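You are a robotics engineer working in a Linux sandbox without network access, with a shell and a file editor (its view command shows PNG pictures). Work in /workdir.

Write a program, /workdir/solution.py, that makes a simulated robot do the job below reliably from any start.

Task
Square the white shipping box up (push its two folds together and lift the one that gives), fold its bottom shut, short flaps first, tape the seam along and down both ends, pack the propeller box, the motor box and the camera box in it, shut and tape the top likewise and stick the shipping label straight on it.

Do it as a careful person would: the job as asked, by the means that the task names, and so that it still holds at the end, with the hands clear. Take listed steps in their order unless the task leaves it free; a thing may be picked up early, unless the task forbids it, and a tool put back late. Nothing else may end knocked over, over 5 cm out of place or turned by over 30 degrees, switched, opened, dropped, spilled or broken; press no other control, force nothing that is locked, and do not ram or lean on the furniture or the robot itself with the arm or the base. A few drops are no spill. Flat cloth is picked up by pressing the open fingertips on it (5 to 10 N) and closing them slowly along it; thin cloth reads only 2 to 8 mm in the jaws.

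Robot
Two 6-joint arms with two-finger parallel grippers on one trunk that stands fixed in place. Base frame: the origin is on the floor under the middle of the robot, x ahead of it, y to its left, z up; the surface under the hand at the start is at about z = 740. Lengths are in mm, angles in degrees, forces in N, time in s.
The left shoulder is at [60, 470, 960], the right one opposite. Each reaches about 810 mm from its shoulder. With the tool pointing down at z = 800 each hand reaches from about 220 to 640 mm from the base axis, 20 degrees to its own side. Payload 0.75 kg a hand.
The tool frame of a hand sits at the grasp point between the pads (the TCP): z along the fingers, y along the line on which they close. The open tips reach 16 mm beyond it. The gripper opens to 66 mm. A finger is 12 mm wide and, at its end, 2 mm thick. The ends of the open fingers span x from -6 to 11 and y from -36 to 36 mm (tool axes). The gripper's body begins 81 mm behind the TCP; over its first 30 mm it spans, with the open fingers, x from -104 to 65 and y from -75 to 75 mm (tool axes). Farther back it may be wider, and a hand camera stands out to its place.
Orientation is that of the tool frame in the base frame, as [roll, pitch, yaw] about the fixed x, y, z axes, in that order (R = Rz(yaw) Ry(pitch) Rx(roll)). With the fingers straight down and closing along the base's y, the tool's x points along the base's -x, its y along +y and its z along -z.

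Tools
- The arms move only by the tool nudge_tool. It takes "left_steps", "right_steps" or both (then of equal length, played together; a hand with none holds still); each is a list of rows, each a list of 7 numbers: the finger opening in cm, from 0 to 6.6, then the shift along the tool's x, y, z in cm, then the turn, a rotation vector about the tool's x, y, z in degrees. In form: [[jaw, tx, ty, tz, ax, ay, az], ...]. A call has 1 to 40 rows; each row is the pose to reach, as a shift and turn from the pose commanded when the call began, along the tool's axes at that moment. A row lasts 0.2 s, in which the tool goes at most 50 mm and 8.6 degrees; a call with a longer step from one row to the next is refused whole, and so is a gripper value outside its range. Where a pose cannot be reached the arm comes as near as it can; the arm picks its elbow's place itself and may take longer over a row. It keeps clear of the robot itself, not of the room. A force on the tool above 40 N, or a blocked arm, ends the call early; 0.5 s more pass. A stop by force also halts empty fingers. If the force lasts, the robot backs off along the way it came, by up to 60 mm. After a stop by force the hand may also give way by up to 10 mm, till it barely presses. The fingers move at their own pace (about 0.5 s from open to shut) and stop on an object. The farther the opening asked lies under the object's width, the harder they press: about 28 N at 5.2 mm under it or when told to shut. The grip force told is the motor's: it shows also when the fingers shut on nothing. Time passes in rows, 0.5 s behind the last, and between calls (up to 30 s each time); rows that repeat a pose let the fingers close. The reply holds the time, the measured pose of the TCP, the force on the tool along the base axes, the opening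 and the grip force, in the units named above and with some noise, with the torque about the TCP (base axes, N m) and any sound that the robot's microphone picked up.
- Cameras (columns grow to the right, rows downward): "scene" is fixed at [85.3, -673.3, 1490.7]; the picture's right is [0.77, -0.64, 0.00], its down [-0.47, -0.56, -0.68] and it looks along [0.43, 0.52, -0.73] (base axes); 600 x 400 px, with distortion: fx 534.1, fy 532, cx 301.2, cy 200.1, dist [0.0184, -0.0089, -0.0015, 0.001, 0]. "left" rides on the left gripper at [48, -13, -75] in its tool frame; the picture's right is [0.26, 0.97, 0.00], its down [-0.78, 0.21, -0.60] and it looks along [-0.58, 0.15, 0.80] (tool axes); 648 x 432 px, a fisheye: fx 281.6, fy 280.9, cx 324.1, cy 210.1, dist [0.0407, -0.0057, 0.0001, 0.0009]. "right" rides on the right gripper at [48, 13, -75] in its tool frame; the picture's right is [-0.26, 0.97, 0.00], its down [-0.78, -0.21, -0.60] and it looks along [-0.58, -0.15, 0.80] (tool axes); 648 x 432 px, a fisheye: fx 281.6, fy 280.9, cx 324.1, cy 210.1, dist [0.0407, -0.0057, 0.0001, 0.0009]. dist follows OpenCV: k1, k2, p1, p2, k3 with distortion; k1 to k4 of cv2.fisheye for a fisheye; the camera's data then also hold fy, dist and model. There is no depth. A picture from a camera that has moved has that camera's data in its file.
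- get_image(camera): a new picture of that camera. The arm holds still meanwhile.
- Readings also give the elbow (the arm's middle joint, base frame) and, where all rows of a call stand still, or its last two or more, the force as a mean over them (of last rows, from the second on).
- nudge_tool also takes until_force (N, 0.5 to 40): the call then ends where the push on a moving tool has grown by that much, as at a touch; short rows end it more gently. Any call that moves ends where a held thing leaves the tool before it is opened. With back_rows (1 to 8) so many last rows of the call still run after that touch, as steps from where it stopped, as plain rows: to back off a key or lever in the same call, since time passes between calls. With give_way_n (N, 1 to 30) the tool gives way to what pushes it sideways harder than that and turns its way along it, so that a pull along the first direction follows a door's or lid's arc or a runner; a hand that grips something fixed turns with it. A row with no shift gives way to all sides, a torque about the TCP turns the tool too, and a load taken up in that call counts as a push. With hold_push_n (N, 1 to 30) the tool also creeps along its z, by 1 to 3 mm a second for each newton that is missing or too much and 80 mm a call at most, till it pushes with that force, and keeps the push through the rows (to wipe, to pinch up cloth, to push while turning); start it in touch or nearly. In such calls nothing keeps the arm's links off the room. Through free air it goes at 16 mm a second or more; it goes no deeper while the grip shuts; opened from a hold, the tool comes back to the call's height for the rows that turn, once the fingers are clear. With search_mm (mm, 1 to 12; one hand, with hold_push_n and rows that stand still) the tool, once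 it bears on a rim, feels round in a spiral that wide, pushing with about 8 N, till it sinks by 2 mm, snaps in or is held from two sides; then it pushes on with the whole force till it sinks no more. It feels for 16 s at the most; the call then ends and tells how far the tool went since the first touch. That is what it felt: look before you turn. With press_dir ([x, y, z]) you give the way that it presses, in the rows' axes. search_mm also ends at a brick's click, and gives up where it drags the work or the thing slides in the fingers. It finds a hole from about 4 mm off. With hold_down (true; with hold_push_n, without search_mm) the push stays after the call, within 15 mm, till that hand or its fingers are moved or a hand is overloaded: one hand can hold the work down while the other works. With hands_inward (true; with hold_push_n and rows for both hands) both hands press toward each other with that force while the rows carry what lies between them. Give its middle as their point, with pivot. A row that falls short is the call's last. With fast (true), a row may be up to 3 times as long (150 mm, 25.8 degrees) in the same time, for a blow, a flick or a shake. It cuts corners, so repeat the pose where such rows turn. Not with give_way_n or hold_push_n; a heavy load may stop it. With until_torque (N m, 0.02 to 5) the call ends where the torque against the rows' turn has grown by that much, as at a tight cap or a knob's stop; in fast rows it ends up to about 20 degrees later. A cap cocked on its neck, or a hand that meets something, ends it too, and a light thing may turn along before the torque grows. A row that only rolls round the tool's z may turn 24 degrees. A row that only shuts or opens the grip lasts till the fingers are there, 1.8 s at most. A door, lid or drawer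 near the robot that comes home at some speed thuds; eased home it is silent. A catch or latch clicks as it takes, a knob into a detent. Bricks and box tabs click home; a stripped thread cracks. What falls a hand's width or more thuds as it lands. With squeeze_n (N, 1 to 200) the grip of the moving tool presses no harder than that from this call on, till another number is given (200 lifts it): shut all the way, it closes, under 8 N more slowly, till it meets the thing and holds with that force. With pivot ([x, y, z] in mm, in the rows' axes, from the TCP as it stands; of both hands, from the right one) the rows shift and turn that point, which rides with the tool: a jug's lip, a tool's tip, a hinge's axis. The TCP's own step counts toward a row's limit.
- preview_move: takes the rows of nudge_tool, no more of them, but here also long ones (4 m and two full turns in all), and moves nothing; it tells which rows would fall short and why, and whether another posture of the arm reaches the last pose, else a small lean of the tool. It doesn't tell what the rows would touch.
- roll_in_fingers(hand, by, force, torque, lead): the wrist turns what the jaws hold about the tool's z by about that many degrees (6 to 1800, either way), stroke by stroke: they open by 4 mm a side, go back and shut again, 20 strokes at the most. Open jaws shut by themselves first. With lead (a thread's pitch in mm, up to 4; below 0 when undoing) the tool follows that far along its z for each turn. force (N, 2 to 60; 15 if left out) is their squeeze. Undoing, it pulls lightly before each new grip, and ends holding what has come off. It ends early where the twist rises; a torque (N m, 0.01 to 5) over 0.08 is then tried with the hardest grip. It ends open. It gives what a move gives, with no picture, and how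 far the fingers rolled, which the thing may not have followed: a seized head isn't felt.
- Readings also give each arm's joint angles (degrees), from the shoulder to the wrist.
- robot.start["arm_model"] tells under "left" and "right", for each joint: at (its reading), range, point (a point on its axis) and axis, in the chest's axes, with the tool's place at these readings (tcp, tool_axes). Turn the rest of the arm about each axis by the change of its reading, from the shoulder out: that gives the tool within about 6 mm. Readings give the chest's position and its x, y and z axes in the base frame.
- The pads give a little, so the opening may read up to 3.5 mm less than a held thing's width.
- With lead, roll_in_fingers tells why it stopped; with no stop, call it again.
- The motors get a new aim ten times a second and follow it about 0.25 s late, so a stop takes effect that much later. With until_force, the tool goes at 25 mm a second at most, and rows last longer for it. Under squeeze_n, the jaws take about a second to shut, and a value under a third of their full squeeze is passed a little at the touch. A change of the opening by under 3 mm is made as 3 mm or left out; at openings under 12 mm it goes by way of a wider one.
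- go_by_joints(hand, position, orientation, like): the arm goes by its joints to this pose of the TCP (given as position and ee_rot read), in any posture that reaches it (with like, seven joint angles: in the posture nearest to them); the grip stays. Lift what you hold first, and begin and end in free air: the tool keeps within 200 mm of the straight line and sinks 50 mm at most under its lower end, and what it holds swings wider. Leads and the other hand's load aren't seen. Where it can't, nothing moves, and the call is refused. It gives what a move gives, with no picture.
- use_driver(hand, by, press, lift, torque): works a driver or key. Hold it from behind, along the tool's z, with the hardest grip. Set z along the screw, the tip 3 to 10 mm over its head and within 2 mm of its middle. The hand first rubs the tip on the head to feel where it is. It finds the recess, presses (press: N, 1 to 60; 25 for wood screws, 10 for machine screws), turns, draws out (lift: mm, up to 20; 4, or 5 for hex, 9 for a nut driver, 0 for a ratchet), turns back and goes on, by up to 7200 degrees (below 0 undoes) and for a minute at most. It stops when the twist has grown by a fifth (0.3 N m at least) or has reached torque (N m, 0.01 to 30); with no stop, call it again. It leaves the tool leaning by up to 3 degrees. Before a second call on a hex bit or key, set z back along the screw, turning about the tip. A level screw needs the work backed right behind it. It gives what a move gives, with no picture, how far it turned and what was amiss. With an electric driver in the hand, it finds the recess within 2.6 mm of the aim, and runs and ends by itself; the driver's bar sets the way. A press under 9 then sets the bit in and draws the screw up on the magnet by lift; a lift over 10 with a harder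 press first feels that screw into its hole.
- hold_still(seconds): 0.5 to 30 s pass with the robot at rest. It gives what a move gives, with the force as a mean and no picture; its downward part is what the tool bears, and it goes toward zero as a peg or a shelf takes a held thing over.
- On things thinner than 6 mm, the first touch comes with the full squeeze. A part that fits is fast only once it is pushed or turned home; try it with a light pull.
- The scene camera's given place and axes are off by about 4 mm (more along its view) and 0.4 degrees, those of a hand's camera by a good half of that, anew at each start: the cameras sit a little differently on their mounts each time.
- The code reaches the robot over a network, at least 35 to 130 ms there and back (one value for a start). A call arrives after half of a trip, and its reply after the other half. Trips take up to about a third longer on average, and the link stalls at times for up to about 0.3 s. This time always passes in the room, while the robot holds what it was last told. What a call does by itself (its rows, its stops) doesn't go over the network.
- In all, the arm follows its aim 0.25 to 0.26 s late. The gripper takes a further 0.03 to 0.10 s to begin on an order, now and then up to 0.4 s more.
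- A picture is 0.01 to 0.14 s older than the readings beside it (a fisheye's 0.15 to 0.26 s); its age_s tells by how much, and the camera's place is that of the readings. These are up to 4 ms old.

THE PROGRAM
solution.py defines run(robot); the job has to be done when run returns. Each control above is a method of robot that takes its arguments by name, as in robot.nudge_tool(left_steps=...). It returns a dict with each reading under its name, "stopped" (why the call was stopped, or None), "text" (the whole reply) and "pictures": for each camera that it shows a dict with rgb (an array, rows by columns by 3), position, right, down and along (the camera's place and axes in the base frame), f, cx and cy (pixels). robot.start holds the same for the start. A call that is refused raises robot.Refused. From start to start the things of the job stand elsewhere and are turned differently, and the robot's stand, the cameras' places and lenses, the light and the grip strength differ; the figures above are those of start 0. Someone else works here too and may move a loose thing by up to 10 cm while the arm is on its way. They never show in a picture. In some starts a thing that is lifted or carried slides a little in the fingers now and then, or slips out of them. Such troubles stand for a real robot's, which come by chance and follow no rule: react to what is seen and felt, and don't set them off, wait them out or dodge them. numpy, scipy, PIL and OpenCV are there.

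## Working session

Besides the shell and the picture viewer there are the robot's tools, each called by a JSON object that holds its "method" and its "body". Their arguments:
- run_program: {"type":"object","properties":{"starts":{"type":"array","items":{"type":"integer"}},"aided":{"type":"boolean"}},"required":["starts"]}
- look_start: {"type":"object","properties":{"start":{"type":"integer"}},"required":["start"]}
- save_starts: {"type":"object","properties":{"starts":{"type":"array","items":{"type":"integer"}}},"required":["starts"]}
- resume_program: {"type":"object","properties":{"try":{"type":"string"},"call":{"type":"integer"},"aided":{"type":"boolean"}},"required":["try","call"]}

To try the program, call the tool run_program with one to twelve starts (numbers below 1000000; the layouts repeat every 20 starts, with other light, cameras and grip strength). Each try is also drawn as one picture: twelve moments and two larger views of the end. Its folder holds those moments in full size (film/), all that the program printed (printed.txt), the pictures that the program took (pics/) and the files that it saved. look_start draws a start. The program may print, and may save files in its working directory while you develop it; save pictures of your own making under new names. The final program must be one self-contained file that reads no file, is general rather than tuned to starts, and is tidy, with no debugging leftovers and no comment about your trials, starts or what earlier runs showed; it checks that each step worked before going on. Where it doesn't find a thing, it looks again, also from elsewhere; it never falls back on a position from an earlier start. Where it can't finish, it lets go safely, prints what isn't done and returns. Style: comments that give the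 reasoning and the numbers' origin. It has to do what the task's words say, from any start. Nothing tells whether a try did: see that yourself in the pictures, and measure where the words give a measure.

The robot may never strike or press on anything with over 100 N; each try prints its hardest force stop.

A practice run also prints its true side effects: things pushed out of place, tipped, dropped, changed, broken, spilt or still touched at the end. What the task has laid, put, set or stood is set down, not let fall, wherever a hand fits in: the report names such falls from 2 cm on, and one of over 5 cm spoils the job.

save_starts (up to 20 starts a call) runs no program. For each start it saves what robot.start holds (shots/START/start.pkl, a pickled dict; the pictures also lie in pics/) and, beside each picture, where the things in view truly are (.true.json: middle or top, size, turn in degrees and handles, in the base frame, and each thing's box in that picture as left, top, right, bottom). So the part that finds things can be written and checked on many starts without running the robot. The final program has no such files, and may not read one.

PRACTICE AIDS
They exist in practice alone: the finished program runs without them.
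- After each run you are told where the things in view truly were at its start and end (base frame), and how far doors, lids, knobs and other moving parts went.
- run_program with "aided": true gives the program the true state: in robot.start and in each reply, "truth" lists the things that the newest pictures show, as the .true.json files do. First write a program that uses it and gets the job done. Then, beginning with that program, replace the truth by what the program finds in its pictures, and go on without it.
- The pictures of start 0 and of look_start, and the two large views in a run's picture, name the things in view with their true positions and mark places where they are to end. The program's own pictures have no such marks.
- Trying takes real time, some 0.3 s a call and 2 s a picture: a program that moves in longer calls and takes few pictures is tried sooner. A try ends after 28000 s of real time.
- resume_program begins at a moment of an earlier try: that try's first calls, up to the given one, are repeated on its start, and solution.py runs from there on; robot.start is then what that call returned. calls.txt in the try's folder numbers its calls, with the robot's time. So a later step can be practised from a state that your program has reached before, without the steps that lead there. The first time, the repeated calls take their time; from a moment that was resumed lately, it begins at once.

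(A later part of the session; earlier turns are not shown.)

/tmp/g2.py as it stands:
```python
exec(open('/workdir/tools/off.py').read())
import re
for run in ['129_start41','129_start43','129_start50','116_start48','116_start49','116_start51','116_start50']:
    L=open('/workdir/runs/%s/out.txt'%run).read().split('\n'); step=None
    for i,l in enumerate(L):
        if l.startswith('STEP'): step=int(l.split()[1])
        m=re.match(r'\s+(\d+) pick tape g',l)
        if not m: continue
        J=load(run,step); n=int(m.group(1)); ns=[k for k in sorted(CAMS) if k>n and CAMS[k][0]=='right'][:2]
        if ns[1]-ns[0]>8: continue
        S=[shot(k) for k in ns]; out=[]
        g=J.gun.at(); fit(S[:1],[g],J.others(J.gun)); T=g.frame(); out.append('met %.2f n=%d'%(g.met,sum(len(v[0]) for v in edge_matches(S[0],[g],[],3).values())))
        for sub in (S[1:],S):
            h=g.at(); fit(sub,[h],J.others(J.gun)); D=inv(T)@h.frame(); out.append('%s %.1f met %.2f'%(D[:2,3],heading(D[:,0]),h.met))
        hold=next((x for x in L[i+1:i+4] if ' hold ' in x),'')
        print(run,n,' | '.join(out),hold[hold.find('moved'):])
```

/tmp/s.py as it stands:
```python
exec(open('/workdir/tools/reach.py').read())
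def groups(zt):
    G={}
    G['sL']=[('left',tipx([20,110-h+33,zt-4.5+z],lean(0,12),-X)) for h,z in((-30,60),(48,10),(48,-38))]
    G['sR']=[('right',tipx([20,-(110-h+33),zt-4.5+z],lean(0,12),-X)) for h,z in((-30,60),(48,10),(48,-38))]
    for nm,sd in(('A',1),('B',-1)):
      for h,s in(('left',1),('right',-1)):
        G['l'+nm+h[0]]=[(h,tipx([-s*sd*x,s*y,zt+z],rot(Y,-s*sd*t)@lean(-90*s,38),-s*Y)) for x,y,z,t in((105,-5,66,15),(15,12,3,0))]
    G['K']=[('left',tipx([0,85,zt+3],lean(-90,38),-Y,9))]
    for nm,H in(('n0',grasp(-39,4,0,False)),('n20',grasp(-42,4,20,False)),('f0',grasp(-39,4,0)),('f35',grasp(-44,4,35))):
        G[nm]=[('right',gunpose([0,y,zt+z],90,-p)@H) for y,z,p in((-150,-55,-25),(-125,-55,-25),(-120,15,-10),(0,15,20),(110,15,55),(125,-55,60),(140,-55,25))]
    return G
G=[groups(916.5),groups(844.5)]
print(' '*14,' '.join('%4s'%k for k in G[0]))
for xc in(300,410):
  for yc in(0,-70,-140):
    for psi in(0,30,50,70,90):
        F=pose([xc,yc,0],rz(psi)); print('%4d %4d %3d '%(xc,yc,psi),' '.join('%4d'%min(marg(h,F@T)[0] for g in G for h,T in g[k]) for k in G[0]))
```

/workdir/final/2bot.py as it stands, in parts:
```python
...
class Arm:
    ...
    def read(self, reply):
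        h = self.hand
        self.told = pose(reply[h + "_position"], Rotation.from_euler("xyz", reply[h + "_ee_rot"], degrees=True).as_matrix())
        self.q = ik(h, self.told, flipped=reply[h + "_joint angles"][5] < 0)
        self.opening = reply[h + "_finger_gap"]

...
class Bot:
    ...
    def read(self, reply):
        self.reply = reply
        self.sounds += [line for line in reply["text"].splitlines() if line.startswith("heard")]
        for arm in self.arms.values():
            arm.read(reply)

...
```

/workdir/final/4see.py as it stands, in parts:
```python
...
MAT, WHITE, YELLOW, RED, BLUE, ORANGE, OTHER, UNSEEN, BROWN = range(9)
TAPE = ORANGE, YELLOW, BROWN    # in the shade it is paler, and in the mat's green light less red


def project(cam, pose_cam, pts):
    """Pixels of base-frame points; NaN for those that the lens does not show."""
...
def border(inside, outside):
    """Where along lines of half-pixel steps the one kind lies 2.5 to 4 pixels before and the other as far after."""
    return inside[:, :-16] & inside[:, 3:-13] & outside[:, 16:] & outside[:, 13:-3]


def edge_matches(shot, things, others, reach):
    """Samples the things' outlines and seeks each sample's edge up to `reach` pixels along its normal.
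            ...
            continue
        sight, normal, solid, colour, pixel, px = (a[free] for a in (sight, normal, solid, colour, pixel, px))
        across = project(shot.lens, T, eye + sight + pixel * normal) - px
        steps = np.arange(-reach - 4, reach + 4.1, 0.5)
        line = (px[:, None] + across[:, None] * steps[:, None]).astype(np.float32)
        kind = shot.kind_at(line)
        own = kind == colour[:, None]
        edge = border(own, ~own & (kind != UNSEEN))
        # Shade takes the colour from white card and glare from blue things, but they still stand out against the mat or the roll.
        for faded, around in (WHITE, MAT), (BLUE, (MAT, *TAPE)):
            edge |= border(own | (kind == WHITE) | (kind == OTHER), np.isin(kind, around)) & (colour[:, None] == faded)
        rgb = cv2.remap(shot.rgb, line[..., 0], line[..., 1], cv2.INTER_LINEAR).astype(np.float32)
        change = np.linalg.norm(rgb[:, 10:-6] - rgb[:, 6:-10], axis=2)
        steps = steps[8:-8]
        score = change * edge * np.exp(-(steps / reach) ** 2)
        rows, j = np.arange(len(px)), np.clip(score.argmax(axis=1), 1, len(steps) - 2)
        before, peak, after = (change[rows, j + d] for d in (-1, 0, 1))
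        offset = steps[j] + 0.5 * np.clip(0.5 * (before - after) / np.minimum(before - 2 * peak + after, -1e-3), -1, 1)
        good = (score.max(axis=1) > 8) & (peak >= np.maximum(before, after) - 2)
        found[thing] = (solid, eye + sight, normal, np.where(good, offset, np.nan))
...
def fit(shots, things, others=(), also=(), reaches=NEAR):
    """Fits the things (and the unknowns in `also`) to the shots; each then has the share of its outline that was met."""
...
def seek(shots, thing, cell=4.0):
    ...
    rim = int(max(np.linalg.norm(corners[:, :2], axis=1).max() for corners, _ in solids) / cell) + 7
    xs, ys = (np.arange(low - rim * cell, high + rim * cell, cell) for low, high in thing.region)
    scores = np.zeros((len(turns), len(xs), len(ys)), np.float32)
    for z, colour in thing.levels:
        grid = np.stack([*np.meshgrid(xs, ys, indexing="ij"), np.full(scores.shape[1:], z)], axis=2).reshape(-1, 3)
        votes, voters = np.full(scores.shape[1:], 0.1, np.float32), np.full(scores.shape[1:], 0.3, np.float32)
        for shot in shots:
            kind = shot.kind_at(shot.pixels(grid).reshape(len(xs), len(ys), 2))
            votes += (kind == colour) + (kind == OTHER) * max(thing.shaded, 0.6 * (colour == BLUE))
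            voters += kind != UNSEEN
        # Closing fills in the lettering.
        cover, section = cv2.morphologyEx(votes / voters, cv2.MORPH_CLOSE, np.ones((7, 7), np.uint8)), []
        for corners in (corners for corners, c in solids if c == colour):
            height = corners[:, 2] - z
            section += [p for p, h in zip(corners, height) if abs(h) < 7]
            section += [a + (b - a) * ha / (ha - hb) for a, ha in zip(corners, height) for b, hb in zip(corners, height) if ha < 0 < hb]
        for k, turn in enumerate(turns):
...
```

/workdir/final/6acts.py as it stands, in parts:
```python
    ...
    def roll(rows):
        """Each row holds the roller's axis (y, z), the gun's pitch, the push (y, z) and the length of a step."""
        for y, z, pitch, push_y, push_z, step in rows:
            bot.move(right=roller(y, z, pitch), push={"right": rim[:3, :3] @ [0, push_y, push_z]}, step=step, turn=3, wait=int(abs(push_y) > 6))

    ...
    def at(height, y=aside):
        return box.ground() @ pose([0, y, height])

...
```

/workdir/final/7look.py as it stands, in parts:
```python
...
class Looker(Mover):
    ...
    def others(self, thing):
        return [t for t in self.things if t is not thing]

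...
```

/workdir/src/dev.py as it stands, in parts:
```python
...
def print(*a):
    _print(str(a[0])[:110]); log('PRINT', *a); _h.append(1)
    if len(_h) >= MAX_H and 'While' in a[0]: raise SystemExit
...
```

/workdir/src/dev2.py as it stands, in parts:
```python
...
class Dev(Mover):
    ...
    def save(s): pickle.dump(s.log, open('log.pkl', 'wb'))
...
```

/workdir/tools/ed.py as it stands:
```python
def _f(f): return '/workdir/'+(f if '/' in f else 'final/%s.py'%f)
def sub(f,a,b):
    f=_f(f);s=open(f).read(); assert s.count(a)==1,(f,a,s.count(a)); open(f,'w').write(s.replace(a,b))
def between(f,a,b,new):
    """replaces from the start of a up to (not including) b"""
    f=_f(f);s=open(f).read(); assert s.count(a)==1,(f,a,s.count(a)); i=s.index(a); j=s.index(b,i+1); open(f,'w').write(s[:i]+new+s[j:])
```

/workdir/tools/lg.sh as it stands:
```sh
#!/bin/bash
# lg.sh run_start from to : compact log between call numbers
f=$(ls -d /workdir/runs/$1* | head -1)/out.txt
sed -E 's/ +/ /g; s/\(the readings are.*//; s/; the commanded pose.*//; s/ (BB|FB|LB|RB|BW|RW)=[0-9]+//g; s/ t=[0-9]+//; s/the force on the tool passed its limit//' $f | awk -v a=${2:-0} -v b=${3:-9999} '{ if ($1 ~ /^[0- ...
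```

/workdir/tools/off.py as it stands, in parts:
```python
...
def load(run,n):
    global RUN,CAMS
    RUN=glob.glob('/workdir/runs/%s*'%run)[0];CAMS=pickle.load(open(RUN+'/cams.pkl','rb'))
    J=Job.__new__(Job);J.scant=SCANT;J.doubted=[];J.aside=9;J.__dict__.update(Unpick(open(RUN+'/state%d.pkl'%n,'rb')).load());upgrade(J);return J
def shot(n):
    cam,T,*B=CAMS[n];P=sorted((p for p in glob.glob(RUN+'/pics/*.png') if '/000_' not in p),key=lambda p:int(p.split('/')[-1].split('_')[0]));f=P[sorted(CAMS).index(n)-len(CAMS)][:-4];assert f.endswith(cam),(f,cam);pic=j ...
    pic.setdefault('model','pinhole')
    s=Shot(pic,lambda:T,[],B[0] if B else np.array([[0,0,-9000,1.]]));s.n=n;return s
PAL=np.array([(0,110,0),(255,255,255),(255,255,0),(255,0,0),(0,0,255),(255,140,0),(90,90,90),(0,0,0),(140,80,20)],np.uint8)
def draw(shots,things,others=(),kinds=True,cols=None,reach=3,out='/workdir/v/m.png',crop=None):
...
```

{"method": "run_program", "body": {"starts": [52,53,54,55], "aided": true}}

```text
start 52: the program ran to its end; ended at 1956 s after 1064 calls; force stops 0; side effects: none; picture: runs/141_start52/film.png
truly, at the start (base frame, mm): white shipping box middle [426.0, -163.0, 742.0], turned -102.0 degrees; propeller box middle [340.0, 55.0, 755.0], turned -86.0 degrees; white shipping box inside top [382.0, -153.0, 818.0], turned -102.0 degrees; motor box middle [247.0, -7.0, 760.0], turned 165.0 degrees; camera box middle [247.0, 118.0, 757.0], turned -103.0 degrees; shipping label middle [432.0, 171.0, 815.0], turned -105.0 degrees; label feeder middle [458.0, 164.0, 777.0], turned -105.0 degrees; white shipping box back bottom flap middle [308.0, -291.0, 751.0], turned to 0.0 degrees (shut 90.0, open 0.0); white shipping box front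 bottom flap middle [339.0, -144.0, 742.0], turned to 0.0 degrees (shut 90.0, open 0.0); white shipping box back wall middle [395.0, -309.0, 751.0], turned to 178.0 degrees (shut 90.0, open 0.0); white shipping box left bottom flap middle [350.0, -111.0, 748.0], turned to 0.0 degrees (shut 90.0, open 0.0); white shipping box left wall middle [433.0, -128.0, 748.0], turned to 2.0 degrees (shut 90.0, open 0.0); white shipping box back top flap middle [482.0, -328.0, 751.0], turned to 0.0 degrees (shut 90.0, open 0.0); white shipping box front top flap middle [513.0, -181.0, 742.0], turned to 0.0 degrees (shut 90.0, open 0.0); white shipping box left top flap middle [516.0, -146.0, 748.0], turned to 0.0 degrees (shut 90.0, open 0.0); leaflet middle [715.0, -314.0, 873.0], turned -87.0 degrees
truly, at the end (base frame, mm): white shipping box middle [392.0, -121.0, 793.0], turned 149.0 degrees; shipping label middle [447.0, -29.0, 845.0], turned -121.0 degrees; green clip-in battery middle [330.0, 447.0, 754.0], turned -90.0 degrees; nose camera middle [232.0, 480.0, 750.0], turned -90.0 degrees; blue tape gun middle [404.0, -562.0, 769.0], turned 4.0 degrees; purple flight controller middle [230.0, 550.0, 745.0], turned -90.0 degrees; top plate middle [333.0, 540.0, 747.0], turned -90.0 degrees; red trainer propeller middle [481.0, 500.0, 750.0], turned 0.0 degrees; speed controller deck middle [275.0, 660.0, 752.0], turned -90.0 degrees; label feeder middle [458.0, 164.0, 777.0], turned -105.0 degrees
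truly, parts that move: white shipping box back bottom flap turns from 90 (shut) to 0 (open) degrees: 0 at the start, -1.5 to 90.5 on the way, 90 at the end; white shipping box front bottom flap turns from 90 (shut) to 0 (open) degrees: 0 at the start, -1.5 to 90.5 on the way, 89.9 at the end; white shipping box back wall turns from 90 (shut) to 0 (open) degrees: 178 at the start, 47.8 to 178 on the way, 92.6 at the end; white shipping box left bottom flap turns from 90 (shut) to 0 (open) degrees: 0 at the start, -0.6 to 156.5 on the way, 89.7 at the end; white shipping box left wall turns from 90 (shut) to 0 (open) degrees: 2 at the start, 2 to 132.2 on the way, 87.4 at the end; white shipping box back top flap turns from 90 (shut) to 0 (open) degrees: 0 at the start, -65.6 to 90.3 on the way, 90.1 at the end; white shipping box front top flap turns from 90 (shut) to 0 (open) degrees: 0 at the start, -66.8 to 90.4 on the way, 90.2 at the end; white shipping box left top flap turns from 90 (shut) to 0 (open) degrees: 0 at the start, -0.2 to 154.7 on the way, 92.1 at the end
While trying to tape the bottom: the tape gun seems to have been moved.
While trying to tape the top: the tape gun seems to have been moved.
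While trying to stick the label on: no room to stick the shipping box.
While trying to put the tape gun back: the tape gun seems to have been moved.
The box is packed, taped and labelled.

start 53: the program ran to its end; ended at 1459 s after 849 calls; force stops 0; side effects: none; picture: runs/141_start53/film.png
truly, at the start (base frame, mm): white shipping box middle [433.0, -180.0, 742.0], turned -90.0 degrees; propeller box middle [443.0, 55.0, 755.0], turned -88.0 degrees; white shipping box inside top [388.0, -180.0, 818.0], turned -90.0 degrees; motor box middle [368.0, 25.0, 760.0], turned -45.0 degrees; camera box middle [364.0, 189.0, 757.0], turned 174.0 degrees; shipping label middle [565.0, 85.0, 815.0], turned -90.0 degrees; white shipping box front bottom flap middle [344.0, -180.0, 742.0], turned to 0.0 degrees (shut 90.0, open 0.0); white shipping box left bottom flap middle [348.0, -145.0, 748.0], turned to 0.0 degrees (shut 90.0, open 0.0); white shipping box back bottom flap middle [344.0, -330.0, 751.0], turned to 0.0 degrees (shut 90.0, open 0.0); white shipping box left wall middle [433.0, -145.0, 748.0], turned to 2.0 degrees (shut 90.0, open 0.0); white shipping box back wall middle [433.0, -330.0, 751.0], turned to 178.0 degrees (shut 90.0, open 0.0); white shipping box right bottom flap middle [348.0, -365.0, 744.0], turned to -0.0 degrees (shut 90.0, open 0.0); label feeder middle [591.0, 85.0, 777.0], turned -90.0 degrees; white shipping box right wall middle [433.0, -365.0, 744.0], turned to 2.0 degrees (shut 90.0, open 0.0); white shipping box left top flap middle [518.0, -145.0, 748.0], turned to 0.0 degrees (shut 90.0, open 0.0); white shipping box front top flap middle [522.0, -180.0, 742.0], turned to 0.0 degrees (shut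 90.0, open 0.0)
truly, at the end (base frame, mm): white shipping box middle [391.0, -114.0, 793.0], turned 128.0 degrees; shipping label middle [477.0, -44.0, 845.0], turned -140.0 degrees; nose camera middle [332.0, 480.0, 750.0], turned -90.0 degrees; purple flight controller middle [330.0, 550.0, 745.0], turned -90.0 degrees; green clip-in battery middle [430.0, 447.0, 754.0], turned -90.0 degrees; blue tape gun middle [477.0, -564.0, 769.0], turned 10.0 degrees; top plate middle [433.0, 540.0, 747.0], turned -90.0 degrees; speed controller deck middle [375.0, 660.0, 752.0], turned -90.0 degrees
truly, parts that move: white shipping box front bottom flap turns from 90 (shut) to 0 (open) degrees: 0 at the start, -1.5 to 90.6 on the way, 89.9 at the end; white shipping box left bottom flap turns from 90 (shut) to 0 (open) degrees: 0 at the start, -0.8 to 154.6 on the way, 89.7 at the end; white shipping box back bottom flap turns from 90 (shut) to 0 (open) degrees: 0 at the start, -1.5 to 90.6 on the way, 90 at the end; white shipping box left wall turns from 90 (shut) to 0 (open) degrees: 2 at the start, 2 to 129.4 on the way, 87.9 at the end; white shipping box back wall turns from 90 (shut) to 0 (open) degrees: 178 at the start, 50.6 to 178 on the way, 92.1 at the end; white shipping box right bottom flap turns from 90 (shut) to 0 (open) degrees: -0 at the start, -0.4 to 155.4 on the way, 89.7 at the end; white shipping box right wall turns from 90 (shut) to 0 (open) degrees: 2 at the start, 2 to 129.4 on the way, 87.9 at the end; white shipping box left top flap turns from 90 (shut) to 0 (open) degrees: 0 at the start, 0 to 144.8 on the way, 89.8 at the end
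The box is packed, taped and labelled.

start 54: the program ran to its end; ended at 1370 s after 815 calls; force stops 0; side effects: none; picture: runs/141_start54/film.png
truly, at the start (base frame, mm): white shipping box middle [430.0, -138.0, 742.0], turned -109.0 degrees; propeller box middle [443.0, 187.0, 755.0], turned -87.0 degrees; white shipping box inside top [388.0, -123.0, 818.0], turned -109.0 degrees; motor box middle [370.0, 142.0, 760.0], turned -103.0 degrees; camera box middle [352.0, 234.0, 757.0], turned -54.0 degrees; shipping label middle [584.0, 155.0, 815.0], turned -101.0 degrees; white shipping box left bottom flap middle [362.0, -77.0, 748.0], turned to 0.0 degrees (shut 90.0, open 0.0); white shipping box front bottom flap middle [347.0, -109.0, 742.0], turned to 0.0 degrees (shut 90.0, open 0.0); white shipping box left wall middle [442.0, -105.0, 748.0], turned to 2.0 degrees (shut 90.0, open 0.0); white shipping box back bottom flap middle [297.0, -250.0, 751.0], turned to 0.0 degrees (shut 90.0, open 0.0); white shipping box back wall middle [381.0, -280.0, 751.0], turned to 178.0 degrees (shut 90.0, open 0.0); white shipping box left top flap middle [522.0, -133.0, 748.0], turned to 0.0 degrees (shut 90.0, open 0.0); label feeder middle [609.0, 150.0, 777.0], turned -101.0 degrees; white shipping box front top flap middle [514.0, -168.0, 742.0], turned to 0.0 degrees (shut 90.0, open 0.0); white shipping box back top flap middle [465.0, -309.0, 751.0], turned to 0.0 degrees (shut 90.0, open 0.0); green clip-in battery middle [430.0, 547.0, 754.0], turned -90.0 degrees
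truly, at the end (base frame, mm): white shipping box middle [315.0, -219.0, 793.0], turned 156.0 degrees; shipping label middle [358.0, -121.0, 845.0], turned -114.0 degrees; white shipping box front top flap middle [331.0, -184.0, 843.0], turned to 90.1 degrees (shut 90.0, open 0.0); nose camera middle [332.0, 580.0, 750.0], turned -90.0 degrees; blue tape gun middle [482.0, -512.0, 769.0], turned -4.0 degrees; green clip-in battery middle [430.0, 547.0, 754.0], turned -90.0 degrees; white shipping box left top flap middle [410.0, -178.0, 839.0], turned to 89.9 degrees (shut 90.0, open 0.0); white shipping box right top flap middle [276.0, -116.0, 839.0], turned to 90.7 degrees (shut 90.0, open 0.0); purple flight controller middle [330.0, 650.0, 745.0], turned -90.0 degrees; white shipping box left wall middle [446.0, -192.0, 793.0], turned to 87.4 degrees (shut 90.0, open 0.0); white shipping box back top flap middle [356.0, -111.0, 843.0], turned to 90.0 degrees (shut 90.0, open 0.0)
truly, parts that move: white shipping box left bottom flap turns from 90 (shut) to 0 (open) degrees: 0 at the start, -0.5 to 152.1 on the way, 89.7 at the end; white shipping box front bottom flap turns from 90 (shut) to 0 (open) degrees: 0 at the start, -1.5 to 90.3 on the way, 89.9 at the end; white shipping box left wall turns from 90 (shut) to 0 (open) degrees: 2 at the start, 2 to 130.6 on the way, 87.4 at the end; white shipping box back bottom flap turns from 90 (shut) to 0 (open) degrees: 0 at the start, -2.1 to 90.4 on the way, 89.9 at the end; white shipping box back wall turns from 90 (shut) to 0 (open) degrees: 178 at the start, 49.4 to 178 on the way, 92.6 at the end; white shipping box left top flap turns from 90 (shut) to 0 (open) degrees: 0 at the start, -0.1 to 152.3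 on the way, 89.9 at the end; white shipping box front top flap turns from 90 (shut) to 0 (open) degrees: 0 at the start, -68.9 to 90.4 on the way, 90.1 at the end; white shipping box back top flap turns from 90 (shut) to 0 (open) degrees: 0 at the start, -62.4 to 90.4 on the way, 90 at the end
While trying to pack the propeller box: the propeller box seems to have been moved.
The box is packed, taped and labelled.

start 55: the program ran to its end; ended at 1312 s after 698 calls; force stops 0; side effects: none; picture: runs/141_start55/film.png
truly, at the start (base frame, mm): white shipping box middle [363.0, -177.0, 742.0], turned -84.0 degrees; propeller box middle [348.0, 50.0, 755.0], turned -148.0 degrees; white shipping box inside top [318.0, -181.0, 818.0], turned -84.0 degrees; motor box middle [377.0, 251.0, 760.0], turned 81.0 degrees; camera box middle [276.0, 218.0, 757.0], turned 157.0 degrees; shipping label middle [519.0, 150.0, 815.0], turned -69.0 degrees; white shipping box left wall middle [359.0, -142.0, 748.0], turned to 2.0 degrees (shut 90.0, open 0.0); white shipping box left bottom flap middle [275.0, -150.0, 748.0], turned to 0.0 degrees (shut 90.0, open 0.0); white shipping box front bottom flap middle [274.0, -186.0, 742.0], turned to 0.0 degrees (shut 90.0, open 0.0); white shipping box left top flap middle [444.0, -134.0, 748.0], turned to 0.0 degrees (shut 90.0, open 0.0); white shipping box front top flap middle [451.0, -168.0, 742.0], turned to 0.0 degrees (shut 90.0, open 0.0); white shipping box back wall middle [377.0, -326.0, 751.0], turned to 178.0 degrees (shut 90.0, open 0.0); white shipping box back bottom flap middle [289.0, -335.0, 751.0], turned to 0.0 degrees (shut 90.0, open 0.0); white shipping box back top flap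 middle [466.0, -317.0, 751.0], turned to 0.0 degrees (shut 90.0, open 0.0); white shipping box right wall middle [381.0, -361.0, 744.0], turned to 2.0 degrees (shut 90.0, open 0.0); white shipping box right bottom flap middle [296.0, -369.0, 744.0], turned to -0.0 degrees (shut 90.0, open 0.0)
truly, at the end (base frame, mm): white shipping box middle [356.0, -132.0, 792.0], turned 147.0 degrees; shipping label middle [413.0, -39.0, 845.0], turned -122.0 degrees; nose camera middle [281.0, 530.0, 750.0], turned -90.0 degrees; green clip-in battery middle [380.0, 497.0, 754.0], turned -90.0 degrees; purple flight controller middle [280.0, 600.0, 745.0], turned -90.0 degrees; blue tape gun middle [480.0, -488.0, 769.0], turned 5.0 degrees; top plate middle [383.0, 590.0, 747.0], turned -90.0 degrees; red trainer propeller middle [531.0, 550.0, 750.0], turned 0.0 degrees
truly, parts that move: white shipping box left wall turns from 90 (shut) to 0 (open) degrees: 2 at the start, 2 to 130.9 on the way, 88 at the end; white shipping box left bottom flap turns from 90 (shut) to 0 (open) degrees: 0 at the start, -0.3 to 154.1 on the way, 89.7 at the end; white shipping box front bottom flap turns from 90 (shut) to 0 (open) degrees: 0 at the start, -1.5 to 90.4 on the way, 90 at the end; white shipping box left top flap turns from 90 (shut) to 0 (open) degrees: 0 at the start, 0 to 144.7 on the way, 89.9 at the end; white shipping box front top flap turns from 90 (shut) to 0 (open) degrees: 0 at the start, -65.3 to 90.4 on the way, 90.2 at the end; white shipping box back wall turns from 90 (shut) to 0 (open) degrees: 178 at the start, 49.1 to 178 on the way, 92 at the end; white shipping box back bottom flap turns from 90 (shut) to 0 (open) degrees: 0 at the start, -1.5 to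 90.4 on the way, 90 at the end; white shipping box back top flap turns from 90 (shut) to 0 (open) degrees: 0 at the start, -64.5 to 90.4 on the way, 90.2 at the end
The box is packed, taped and labelled.
```

```bash
cd /workdir; W=150 tools/lg.sh 141_start52 | grep -v "^ [0-9]* look\|share" | head -90
```

```text
 survey 0.91 0.83 0.86 0.83 0.74 0.74 [ 422.7 -160.9 -12. 2.3] [-0.6 0. -0.2 1.7 -0.1 -2.9] [-0.7 0.2 -0.4 2.5 1.7 1.3]
STEP 51 lay the tape gun ready cpu=9
 51 pick tape g room 73 ()
 61 put tape g room 66 ()
STEP 127 open the flat box cpu=24
 127 pick propel room 31 ()
 146 put propel room 18 ()
 154 pick camera room 9 ()
 171 hold camera box [239.3 122.7 756.9] 62.5 met 0.24 | off [-6.7 3.7 -0.1] yaw -103.0 tilt 0 moved [-0. 0. 0.] [0. 0. 0.]
 172 put camera room 26 ()
 173 hold camera box [239.1 121.3 832.8] 62.6 met 0.15 | off [-5.9 3.3 -0.2] yaw -103.0 tilt 0 moved [0. 0. 0.] [0. 0. 0.]
 175 hold camera box [489.2 280.4 832.6] 90.0 met 0.13 | off [-6.8 1.4 -2.4] yaw -76.0 tilt 0 moved [0. 0. 0.] [0. 0. 0.]
 185 slide shippi room 25 ((0, 40, -30, 0), (0, 0, 1)) [ 422.7 -160.9 6. 2.3]
 202 open_up shippi room 8 ()
 call 218 STOP ['the left wrist leant on something, up to 12 N']
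 call 219 STOP ['the left wrist leant on something, up to 13 N']
 call 220 STOP ['the left wrist leant on something, up to 10 N']
STEP 225 stand the box bottom up cpu=29
 225 pick motor room 26 ()
 237 put motor room 19 ()
 247 stand_up shippi room 24 (1,) [333. -87. 10. 47.7]
STEP 264 square the box cpu=31
 264 carry shippi room 25 ((0, 0),) [325. -94.8 9.9 90. ]
STEP 285 fold the bottom's short flaps cpu=32
 285 carry shippi room 25 ((0, 20),) [387. -45. 57. 90.1]
 304 crease shippi room 14 ((12, 22),)
 call 313 STOP stopped in row 1 (left hand): the held thing left the tool
STEP 324 fold the bottom's long flaps cpu=61
 324 fold shippi room 39 ((35, 35),)
STEP 342 tape the bottom cpu=62
 342 shove shippi room 26 (0, 50, -30) [387.5 -44. 62.7 87.5]
 370 pick tape g room 35 ()
PRINT While trying to tape the bottom: the tape gun seems to have been moved.
STEP 420 tape the bottom cpu=77
 420 pick tape g room 35 ()
 438 tape shippi room 20 (66, 0)
 heard 456:rip 458:rip, rip 461:rip 462:rip 466:rip, rip, rip, rip 467:rip 474:rip 476:rip 480:snap
 481 put tape g room 36 ()
 tape ############... ###########.... ##################################### facing 0.67 -0.48
STEP 507 turn the box over cpu=81
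 507 flip shippi room 20 (50, -30)
STEP 539 bend the long top flaps out cpu=82
 539 carry shippi room 41 ((0, 20),) [360. -18. 48. 92.6]
 559 flare shippi room 30 ((12, 12),)
STEP 576 pack the propeller box cpu=84
 576 pick propel room 17 ()
 588 hold propeller box [268.3 282.4 752. ] -0.3 met 0.84 | off [ 1.3 1.4 -3. ] yaw 0.0 tilt 0 moved [ 3.2 0. -4. ] [0. 0.2 0. ]
 589 stow shippi room 25 ()
 590 hold propeller box [268.3 282.8 825.6] -0.3 met 0.80 | off [ 2.3 1.8 -3.4] yaw 0.0 tilt 1 moved [ 3.4 0. -4.2] [0. 0.1 0. ]
STEP 607 pack the motor box cpu=86
 607 pick motor room 21 ()
 620 stow shippi room 23 ()
 621 hold motor box [227.8 201.1 834.8] -0.5 met 0.79 | off [-3.2 2.1 -0.2] yaw -180.0 tilt 0 moved [ 1.5 0. -1.4] [ -64.8 0. -167.9]
STEP 641 pack the camera box cpu=87
 641 pick camera room 25 ()
 653 stow shippi room 42 ()
 654 hold camera box [491.9 279.8 828.1] 103.9 met 0.89 | off [-3.1 0.8 -2.9] yaw -76.0 tilt 0 moved [11.7 0. -8.2] [ -67.2 0. -167. ]
STEP 670 fold the top's short flaps cpu=88
 670 carry shippi room 39 ((0, 20),) [411.1 -42.7 54. 92.6]
 690 crease shippi room 39 ((12, 22),)
 call 700 STOP stopped in row 3 (left hand): the held thing left the tool
STEP 711 fold the top's long flaps cpu=119
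 711 fold shippi room 39 ((35, 35),)
STEP 730 tape the top cpu=121
 730 pick tape g room 36 ()
PRINT While trying to tape the top: the tape gun seems to have been moved.
STEP 789 tape the top cpu=134
 789 pick tape g room 38 ()
 802 tape shippi room 13 (66, 0)
 heard 821:rip 823:rip, rip 827:rip 829:rip 831:rip, rip, rip, rip 841:rip 844:rip 850:rip 854:snap
 855 put tape g room 38 ()
 tape ############### ############### ##################################### facing 0.67 -0.48
STEP 883 stick the label on cpu=137
 883 peel label room 21 ()
 900 stick shippi room -7 (-30,)
 stick room -7
 -7 left q4 [408. 10. 862.] [-53. 32. 109. 170. 27. 92.]
 -6 right stretch [529. -86. 914.]
PRINT While trying to stick the label on: no room to stick the shipping box.
STEP 906 stick the label on cpu=138
 906 stick shippi room -8 (-30,)
 stick room -8
 -8 left q4 [409. 11. 862.] [-53. 32. 109. 171. 27. 91.]
 -6 right stretch [529. -86. 914.]
 call 911 STOP ['right hand out of reach, approached as far as the arm can: row 6 (row 6: the arm is stretched; short by 10.0 mm and 1.0 ']
STEP 960 put the tape gun back cpu=140
 960 pick tape g room 83 ()
PRINT While trying to put the tape gun back: the tape gun seems to have been moved.
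STEP 1023 put the tape gun back cpu=153
 1023 pick tape g room 83 ()
```

View /workdir/runs/141_start52/film.png

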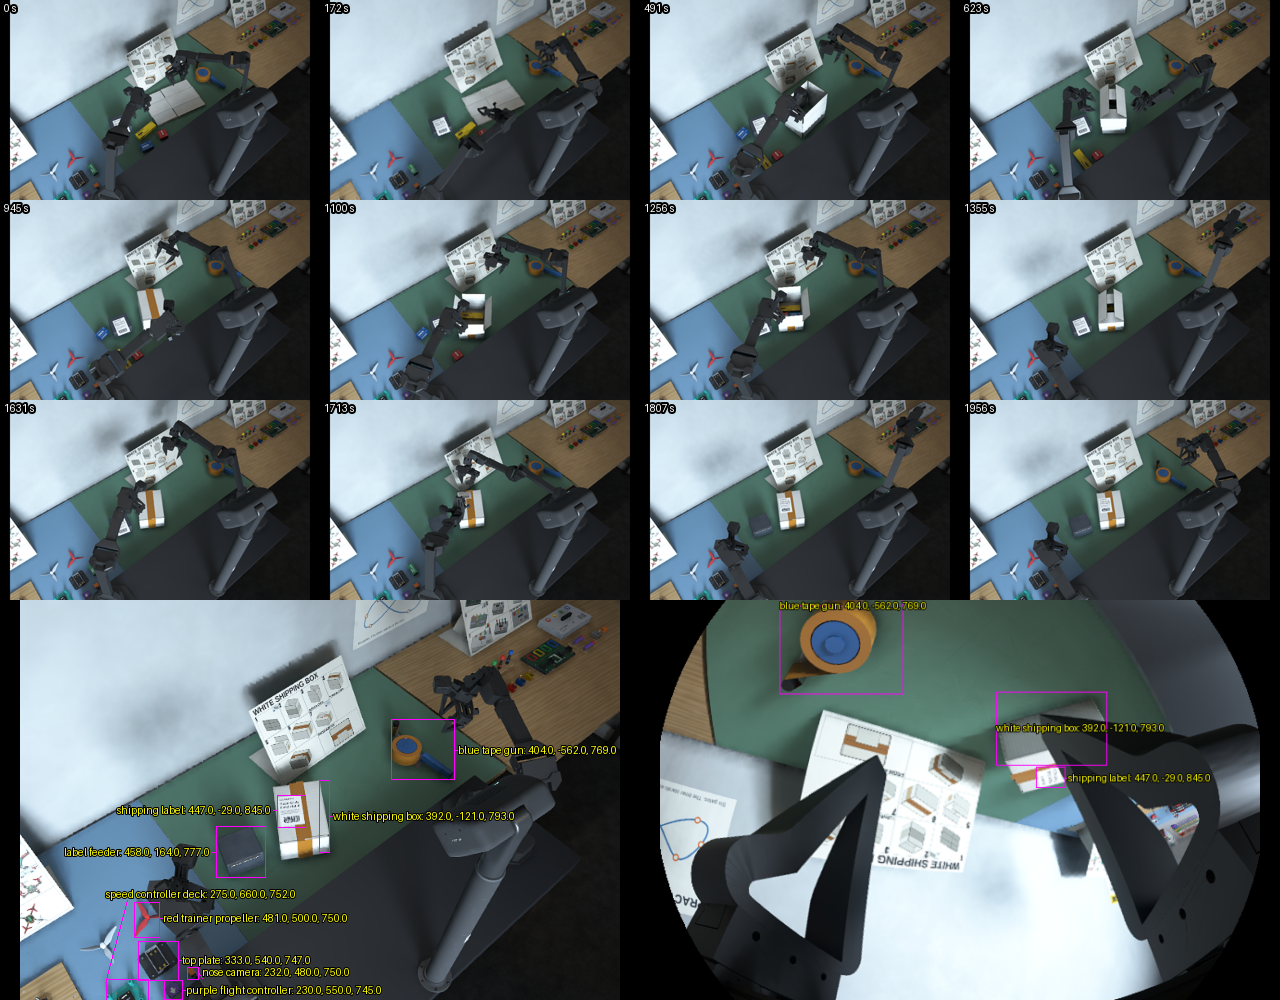

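```bash
cd /workdir; W=150 tools/lg.sh 141_start52 | grep "look tape\|hold tape"; cat > /tmp/g.py <<'E'
exec(open('/workdir/tools/off.py').read())
J=load('141_start52',342); ns=[k for k in sorted(CAMS) if 370<k<392]; print([(k,CAMS[k][0]) for k in ns])
S=[shot(k) for k in ns if CAMS[k][0]=='right'][:4]
for s in S:
    g=J.gun.at(); fit([s],[g],J.others(J.gun)); print(s.n,g.met,g.where.value)
draw(S,[J.gun],J.others(J.gun),cols=2,crop=300)
E
rm -f v/m.png; python3 /tmp/g.py
```

```text
 127 look tape gun [ 399.4 -696.4 769. ] 20.8 met 0.62 | off [-1.6 3.6 0. ] yaw 20.0 tilt 0
 420 look tape gun [ 399.2 -696.8 769. ] 20.7 met 0.67 | off [-1.8 3.2 0. ] yaw 20.0 tilt 0
 789 look tape gun [ 398. -692.7 769. ] 20.8 met 0.66 | off [-2. 3.3 0. ] yaw 20.0 tilt 0
 1023 look tape gun [ 395.1 -690.5 769. ] 20.8 met 0.67 | off [-1.9 3.5 0. ] yaw 20.0 tilt 0
 1062 look tape gun [ 402.8 -559.9 769. ] 5.1 met 0.68 | off [-1.2 2.1 0. ] yaw 4.0 tilt 0
[(374, 'right'), (379, 'scene'), (380, 'left'), (381, 'right'), (384, 'scene'), (385, 'left'), (386, 'right'), (390, 'left')]
374 0.26011560693641617 [ 399.7 -697.8   20.8]
381 0.0 [ 399.4 -696.4   20.8]
386 0.5277777777777778 [ 399.1 -697.7   20.6]Traceback (most recent call last):
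  File "/tmp/g.py", line 6, in <module>
    draw(S,[J.gun],J.others(J.gun),cols=2,crop=300)
    ~~~~^^^^^^^^^^^^^^^^^^^^^^^^^^^^^^^^^^^^^^^^^^^
  File "<string>", line 30, in draw
    return _nx.concatenate(arrs, 1, dtype=dtype, casting=casting)
           ~~~~~~~~~~~~~~~^^^^^^^^^^^^^^^^^^^^^^^^^^^^^^^^^^^^^^^
ValueError: all the input array dimensions except for the concatenation axis must match exactly, but along dimension 0, the array at index 0 has size 300 and the array at index 1 has size 432
```

View /workdir/v/m.png

```text
The path /workdir/v/m.png does not exist. Please provide a valid path.
```

```bash
cd /workdir; cat > /tmp/g.py <<'E'
exec(open('/workdir/tools/off.py').read())
J=load('141_start52',342); 
S=[shot(k) for k in (374,386)]
g=J.gun.at(); fit(S,[g],J.others(J.gun)); 
draw(S,[g],J.others(J.gun),cols=1,crop=300)
for s in S:
    so,P,N,off=edge_matches(s,[g],J.others(J.gun),3)[g]
    print(s.n,[(k,int((so==k).sum()),int((np.abs(off[so==k])<1.5).sum())) for k in (0,1)])
E
rm -f v/m.png; python3 /tmp/g.py; python3 -c "
from PIL import Image
i=Image.open('/workdir/v/m.png'); i.resize((i.width*2,i.height*2),Image.NEAREST).save('/workdir/v/m.png')"
```

```text
374 [(0, 107, 20), (1, 58, 26)]
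386 [(0, 51, 13), (1, 47, 44)]
```

View /workdir/v/m.png

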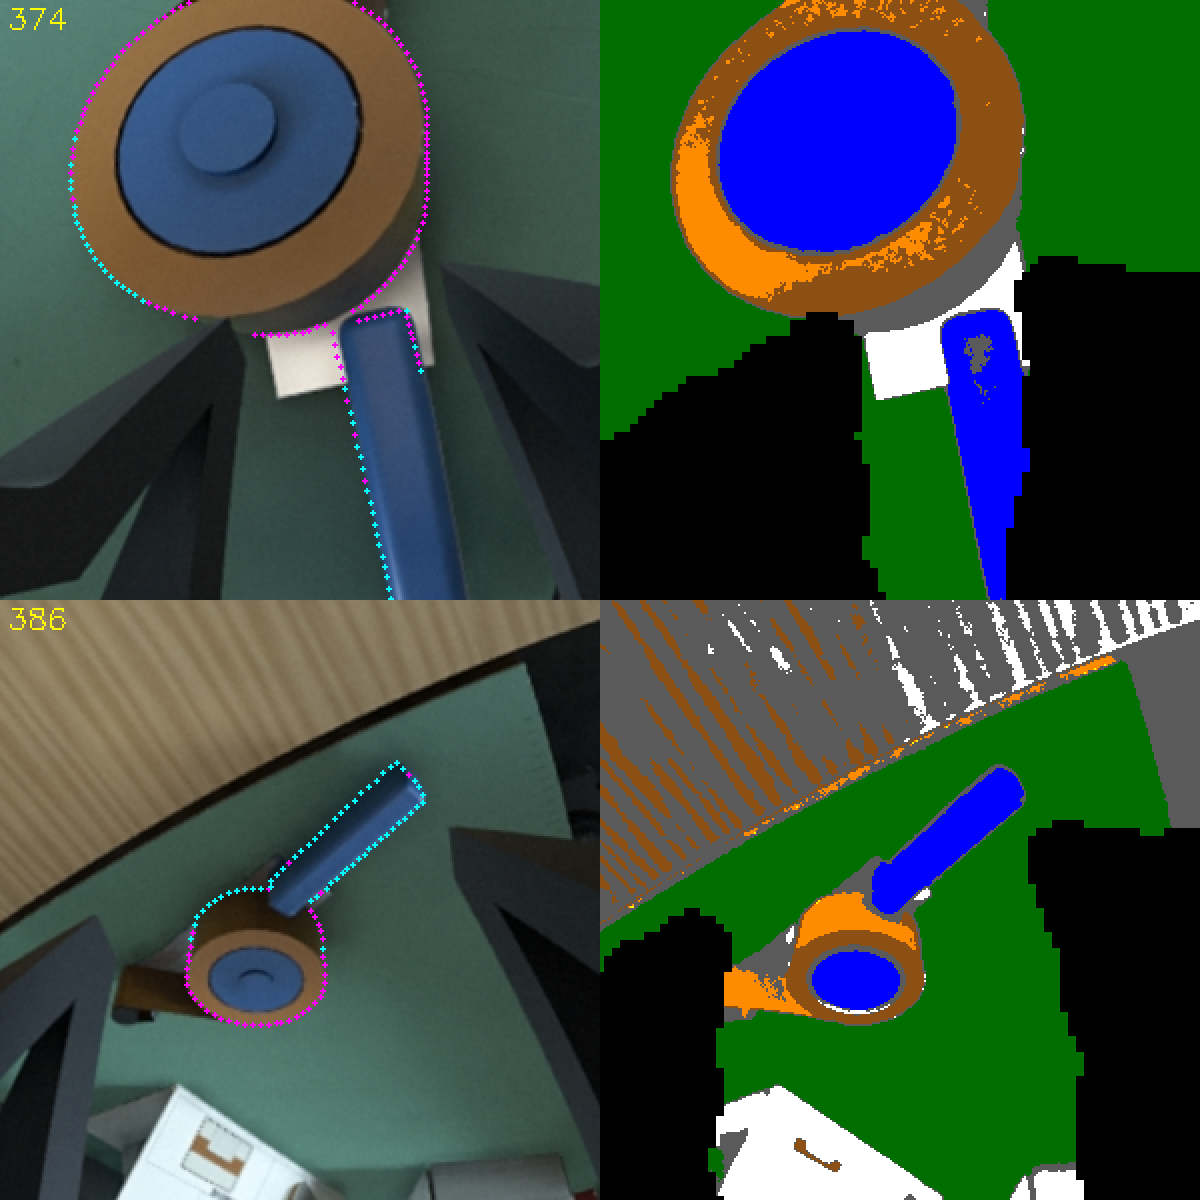

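```bash
cd /workdir; cat > /tmp/e.py <<'E'
exec(open('/workdir/tools/ed.py').read())
sub('4see','''        # Shade takes the colour from white card and glare from blue things, but they still stand out against the mat or the roll.
        for faded, around in (WHITE, MAT), (BLUE, (MAT, *TAPE)):
            edge |= border(own | (kind == WHITE) | (kind == OTHER), np.isin(kind, around)) & (colour[:, None] == faded)
''','''        for true, (faded, around) in FADING.items():
            edge |= border(own | np.isin(kind, faded), np.isin(kind, around)) & (colour[:, None] == true)
''')
sub('4see','''in the mat's green light less red
''','''in the mat's green light less red
# Shade and glare take a thing's colour. What each then looks like, and against which colours it still stands out:
FADING = {WHITE: (OTHER, MAT), BLUE: ((WHITE, OTHER), (MAT, *TAPE)), ORANGE: (BROWN, (MAT, WHITE, BLUE))}
''')
sub('4see','''votes += (kind == colour) + (kind == OTHER) * max(thing.shaded, 0.6 * (colour == BLUE))''','''votes += (kind == colour) + (kind == (BROWN if colour == ORANGE else OTHER)) * max(thing.shaded, 0.6 * (colour in (BLUE, ORANGE)))''')
E
python3 /tmp/e.py; python3 /tmp/g.py; python3 /tmp/g2.py | cut -c1-110 | awk 'NR%2==0'; cat > /tmp/g.py <<'E'
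exec(open('/workdir/tools/off.py').read())
J=load('141_start52',127); print([(k,CAMS[k][0]) for k in sorted(CAMS) if 154<k<178])
S=[shot(k) for k in sorted(CAMS) if 154<k<176]
im=np.vstack([np.hstack([s.rgb[100:400,150:500] for s in S]),np.hstack([PAL[s.kind][100:400,150:500] for s in S])]); Image.fromarray(im).save('/workdir/v/m.png')
E
rm -f v/m.png; python3 /tmp/g.py; cat tools/sv7.py
```

```text
374 [(0, 107, 69), (1, 58, 23)]
386 [(0, 51, 37), (1, 47, 43)]
129_start41 275 met 0.57 n=173 | [ 0.2 -0.2] -0.1 met 0.54 | [ 0.1 -0.1] 0.0 met 0.58 
129_start41 748 met 0.65 n=127 | [ 5.3 -1. ] -1.1 met 0.67 | [0.  0.1] -0.1 met 0.71 moved [0.  0.  4.1] [  0.
129_start43 330 met 0.62 n=168 | [ 0.2 -0. ] -0.0 met 0.62 | [ 0.1 -0. ] 0.0 met 0.64 
129_start43 819 met 0.60 n=128 | [ 6.2 -0.5] -0.9 met 0.65 | [0.5 0.3] 0.1 met 0.65 
129_start43 946 met 0.68 n=132 | [ 4.8 -0.9] -0.4 met 0.65 | [ 1.  -0.1] 0.1 met 0.72 
129_start43 1074 met 0.39 n=127 | [0. 0.] 0.0 met 0.00 | [ 0.  -0.4] 0.6 met 0.34 
129_start43 1200 met 0.70 n=132 | [ 2.2 -0.2] -0.2 met 0.71 | [0.4 0.1] -0.0 met 0.70 
129_start50 114 met 0.72 n=131 | [ 8.4 -1.3] -1.0 met 0.67 | [ 0.4 -0. ] -0.1 met 0.72 moved [0. 0. 0.] [0. 0.
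116_start48 51 met 0.61 n=129 | [0.  0.1] -1.9 met 0.80 | [0.  1.2] -0.2 met 0.63 
116_start48 805 met 0.52 n=186 | [ 1.  -0.4] 1.4 met 0.49 | [0.5 0.2] -0.0 met 0.52 
116_start49 263 met 0.63 n=182 | [ 0.4 -1.2] 1.0 met 0.74 | [ 0.2 -0.3] 0.1 met 0.68 
116_start51 51 met 0.55 n=127 | [-0.  -0.2] -0.9 met 0.71 | [0.1 0.3] -0.1 met 0.62 moved [-0.2  0.  -3.9] [ 0
116_start51 770 met 0.66 n=125 | [-0.  -0.7] -1.3 met 0.75 | [0.1 0.3] -0.2 met 0.67 
116_start50 115 met 0.73 n=130 | [-0.  -0.1] -1.0 met 0.83 | [-0.   0.3] -0.2 met 0.81 moved [0. 0. 0.] [0. 0.
[(158, 'left'), (163, 'left'), (171, 'left'), (173, 'left'), (175, 'left')]
# survey of the final code on recorded pictures -> v/layouts.pkl
import sys,pickle,time,glob,os
for f in sorted(glob.glob('/workdir/final/[1-9]*.py')): exec(compile(open(f).read(),f,'exec'))
np.set_printoptions(suppress=True,linewidth=200,precision=1)
old=pickle.load(open('/workdir/v/layouts.pkl','rb'));out={}
for run_ in sorted(glob.glob('/workdir/runs/05[78]_start*')):
    Lg=pickle.load(open(run_+'/log.pkl','rb'));st=pickle.load(open(run_+'/start.pkl','rb'));fs=sorted(glob.glob(run_+'/pics/*.png'))[3:]
    class R:
        start=st
        def get_image(s,camera): return dict(pictures={camera:s.p})
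    class J(Job):
        def tour(s):
            shots=[]
            for e,f in zip(Lg,fs):
                s.robot.p=dict(e['pic'],rgb=cv2.imread(f)[:,:,::-1].copy())
                for h,a in s.arms.items(): a.q,a.opening=e['q'][h],e['opening'][h]
                shots.append(s.shoot(e['cam']))
            return shots
    j=J(R());t=time.time();j.survey();k=int(run_[-2:])
    out[k]={t.name:t.where.value.copy() for t in j.things};out[k]['err']={h:a.errors.value for h,a in j.arms.items()};out[k]['mat']=j.mat
    m=j.mat[:,0];print(k,'%.0fs'%(time.time()-t),np.array([np.abs((out[k][n]-old[k][n]+180)%360-180).max() for n in old[k] if n in out[k] and n not in('err','mat')]),np.array([t.met for t in j.things])*100,m.min(0),m.max(0),[round(j.inside_mat([[300,y]])) for y in (-200,0,150)])
if len(sys.argv)>1: pickle.dump(out,open('/workdir/v/layouts.pkl','wb'))
```

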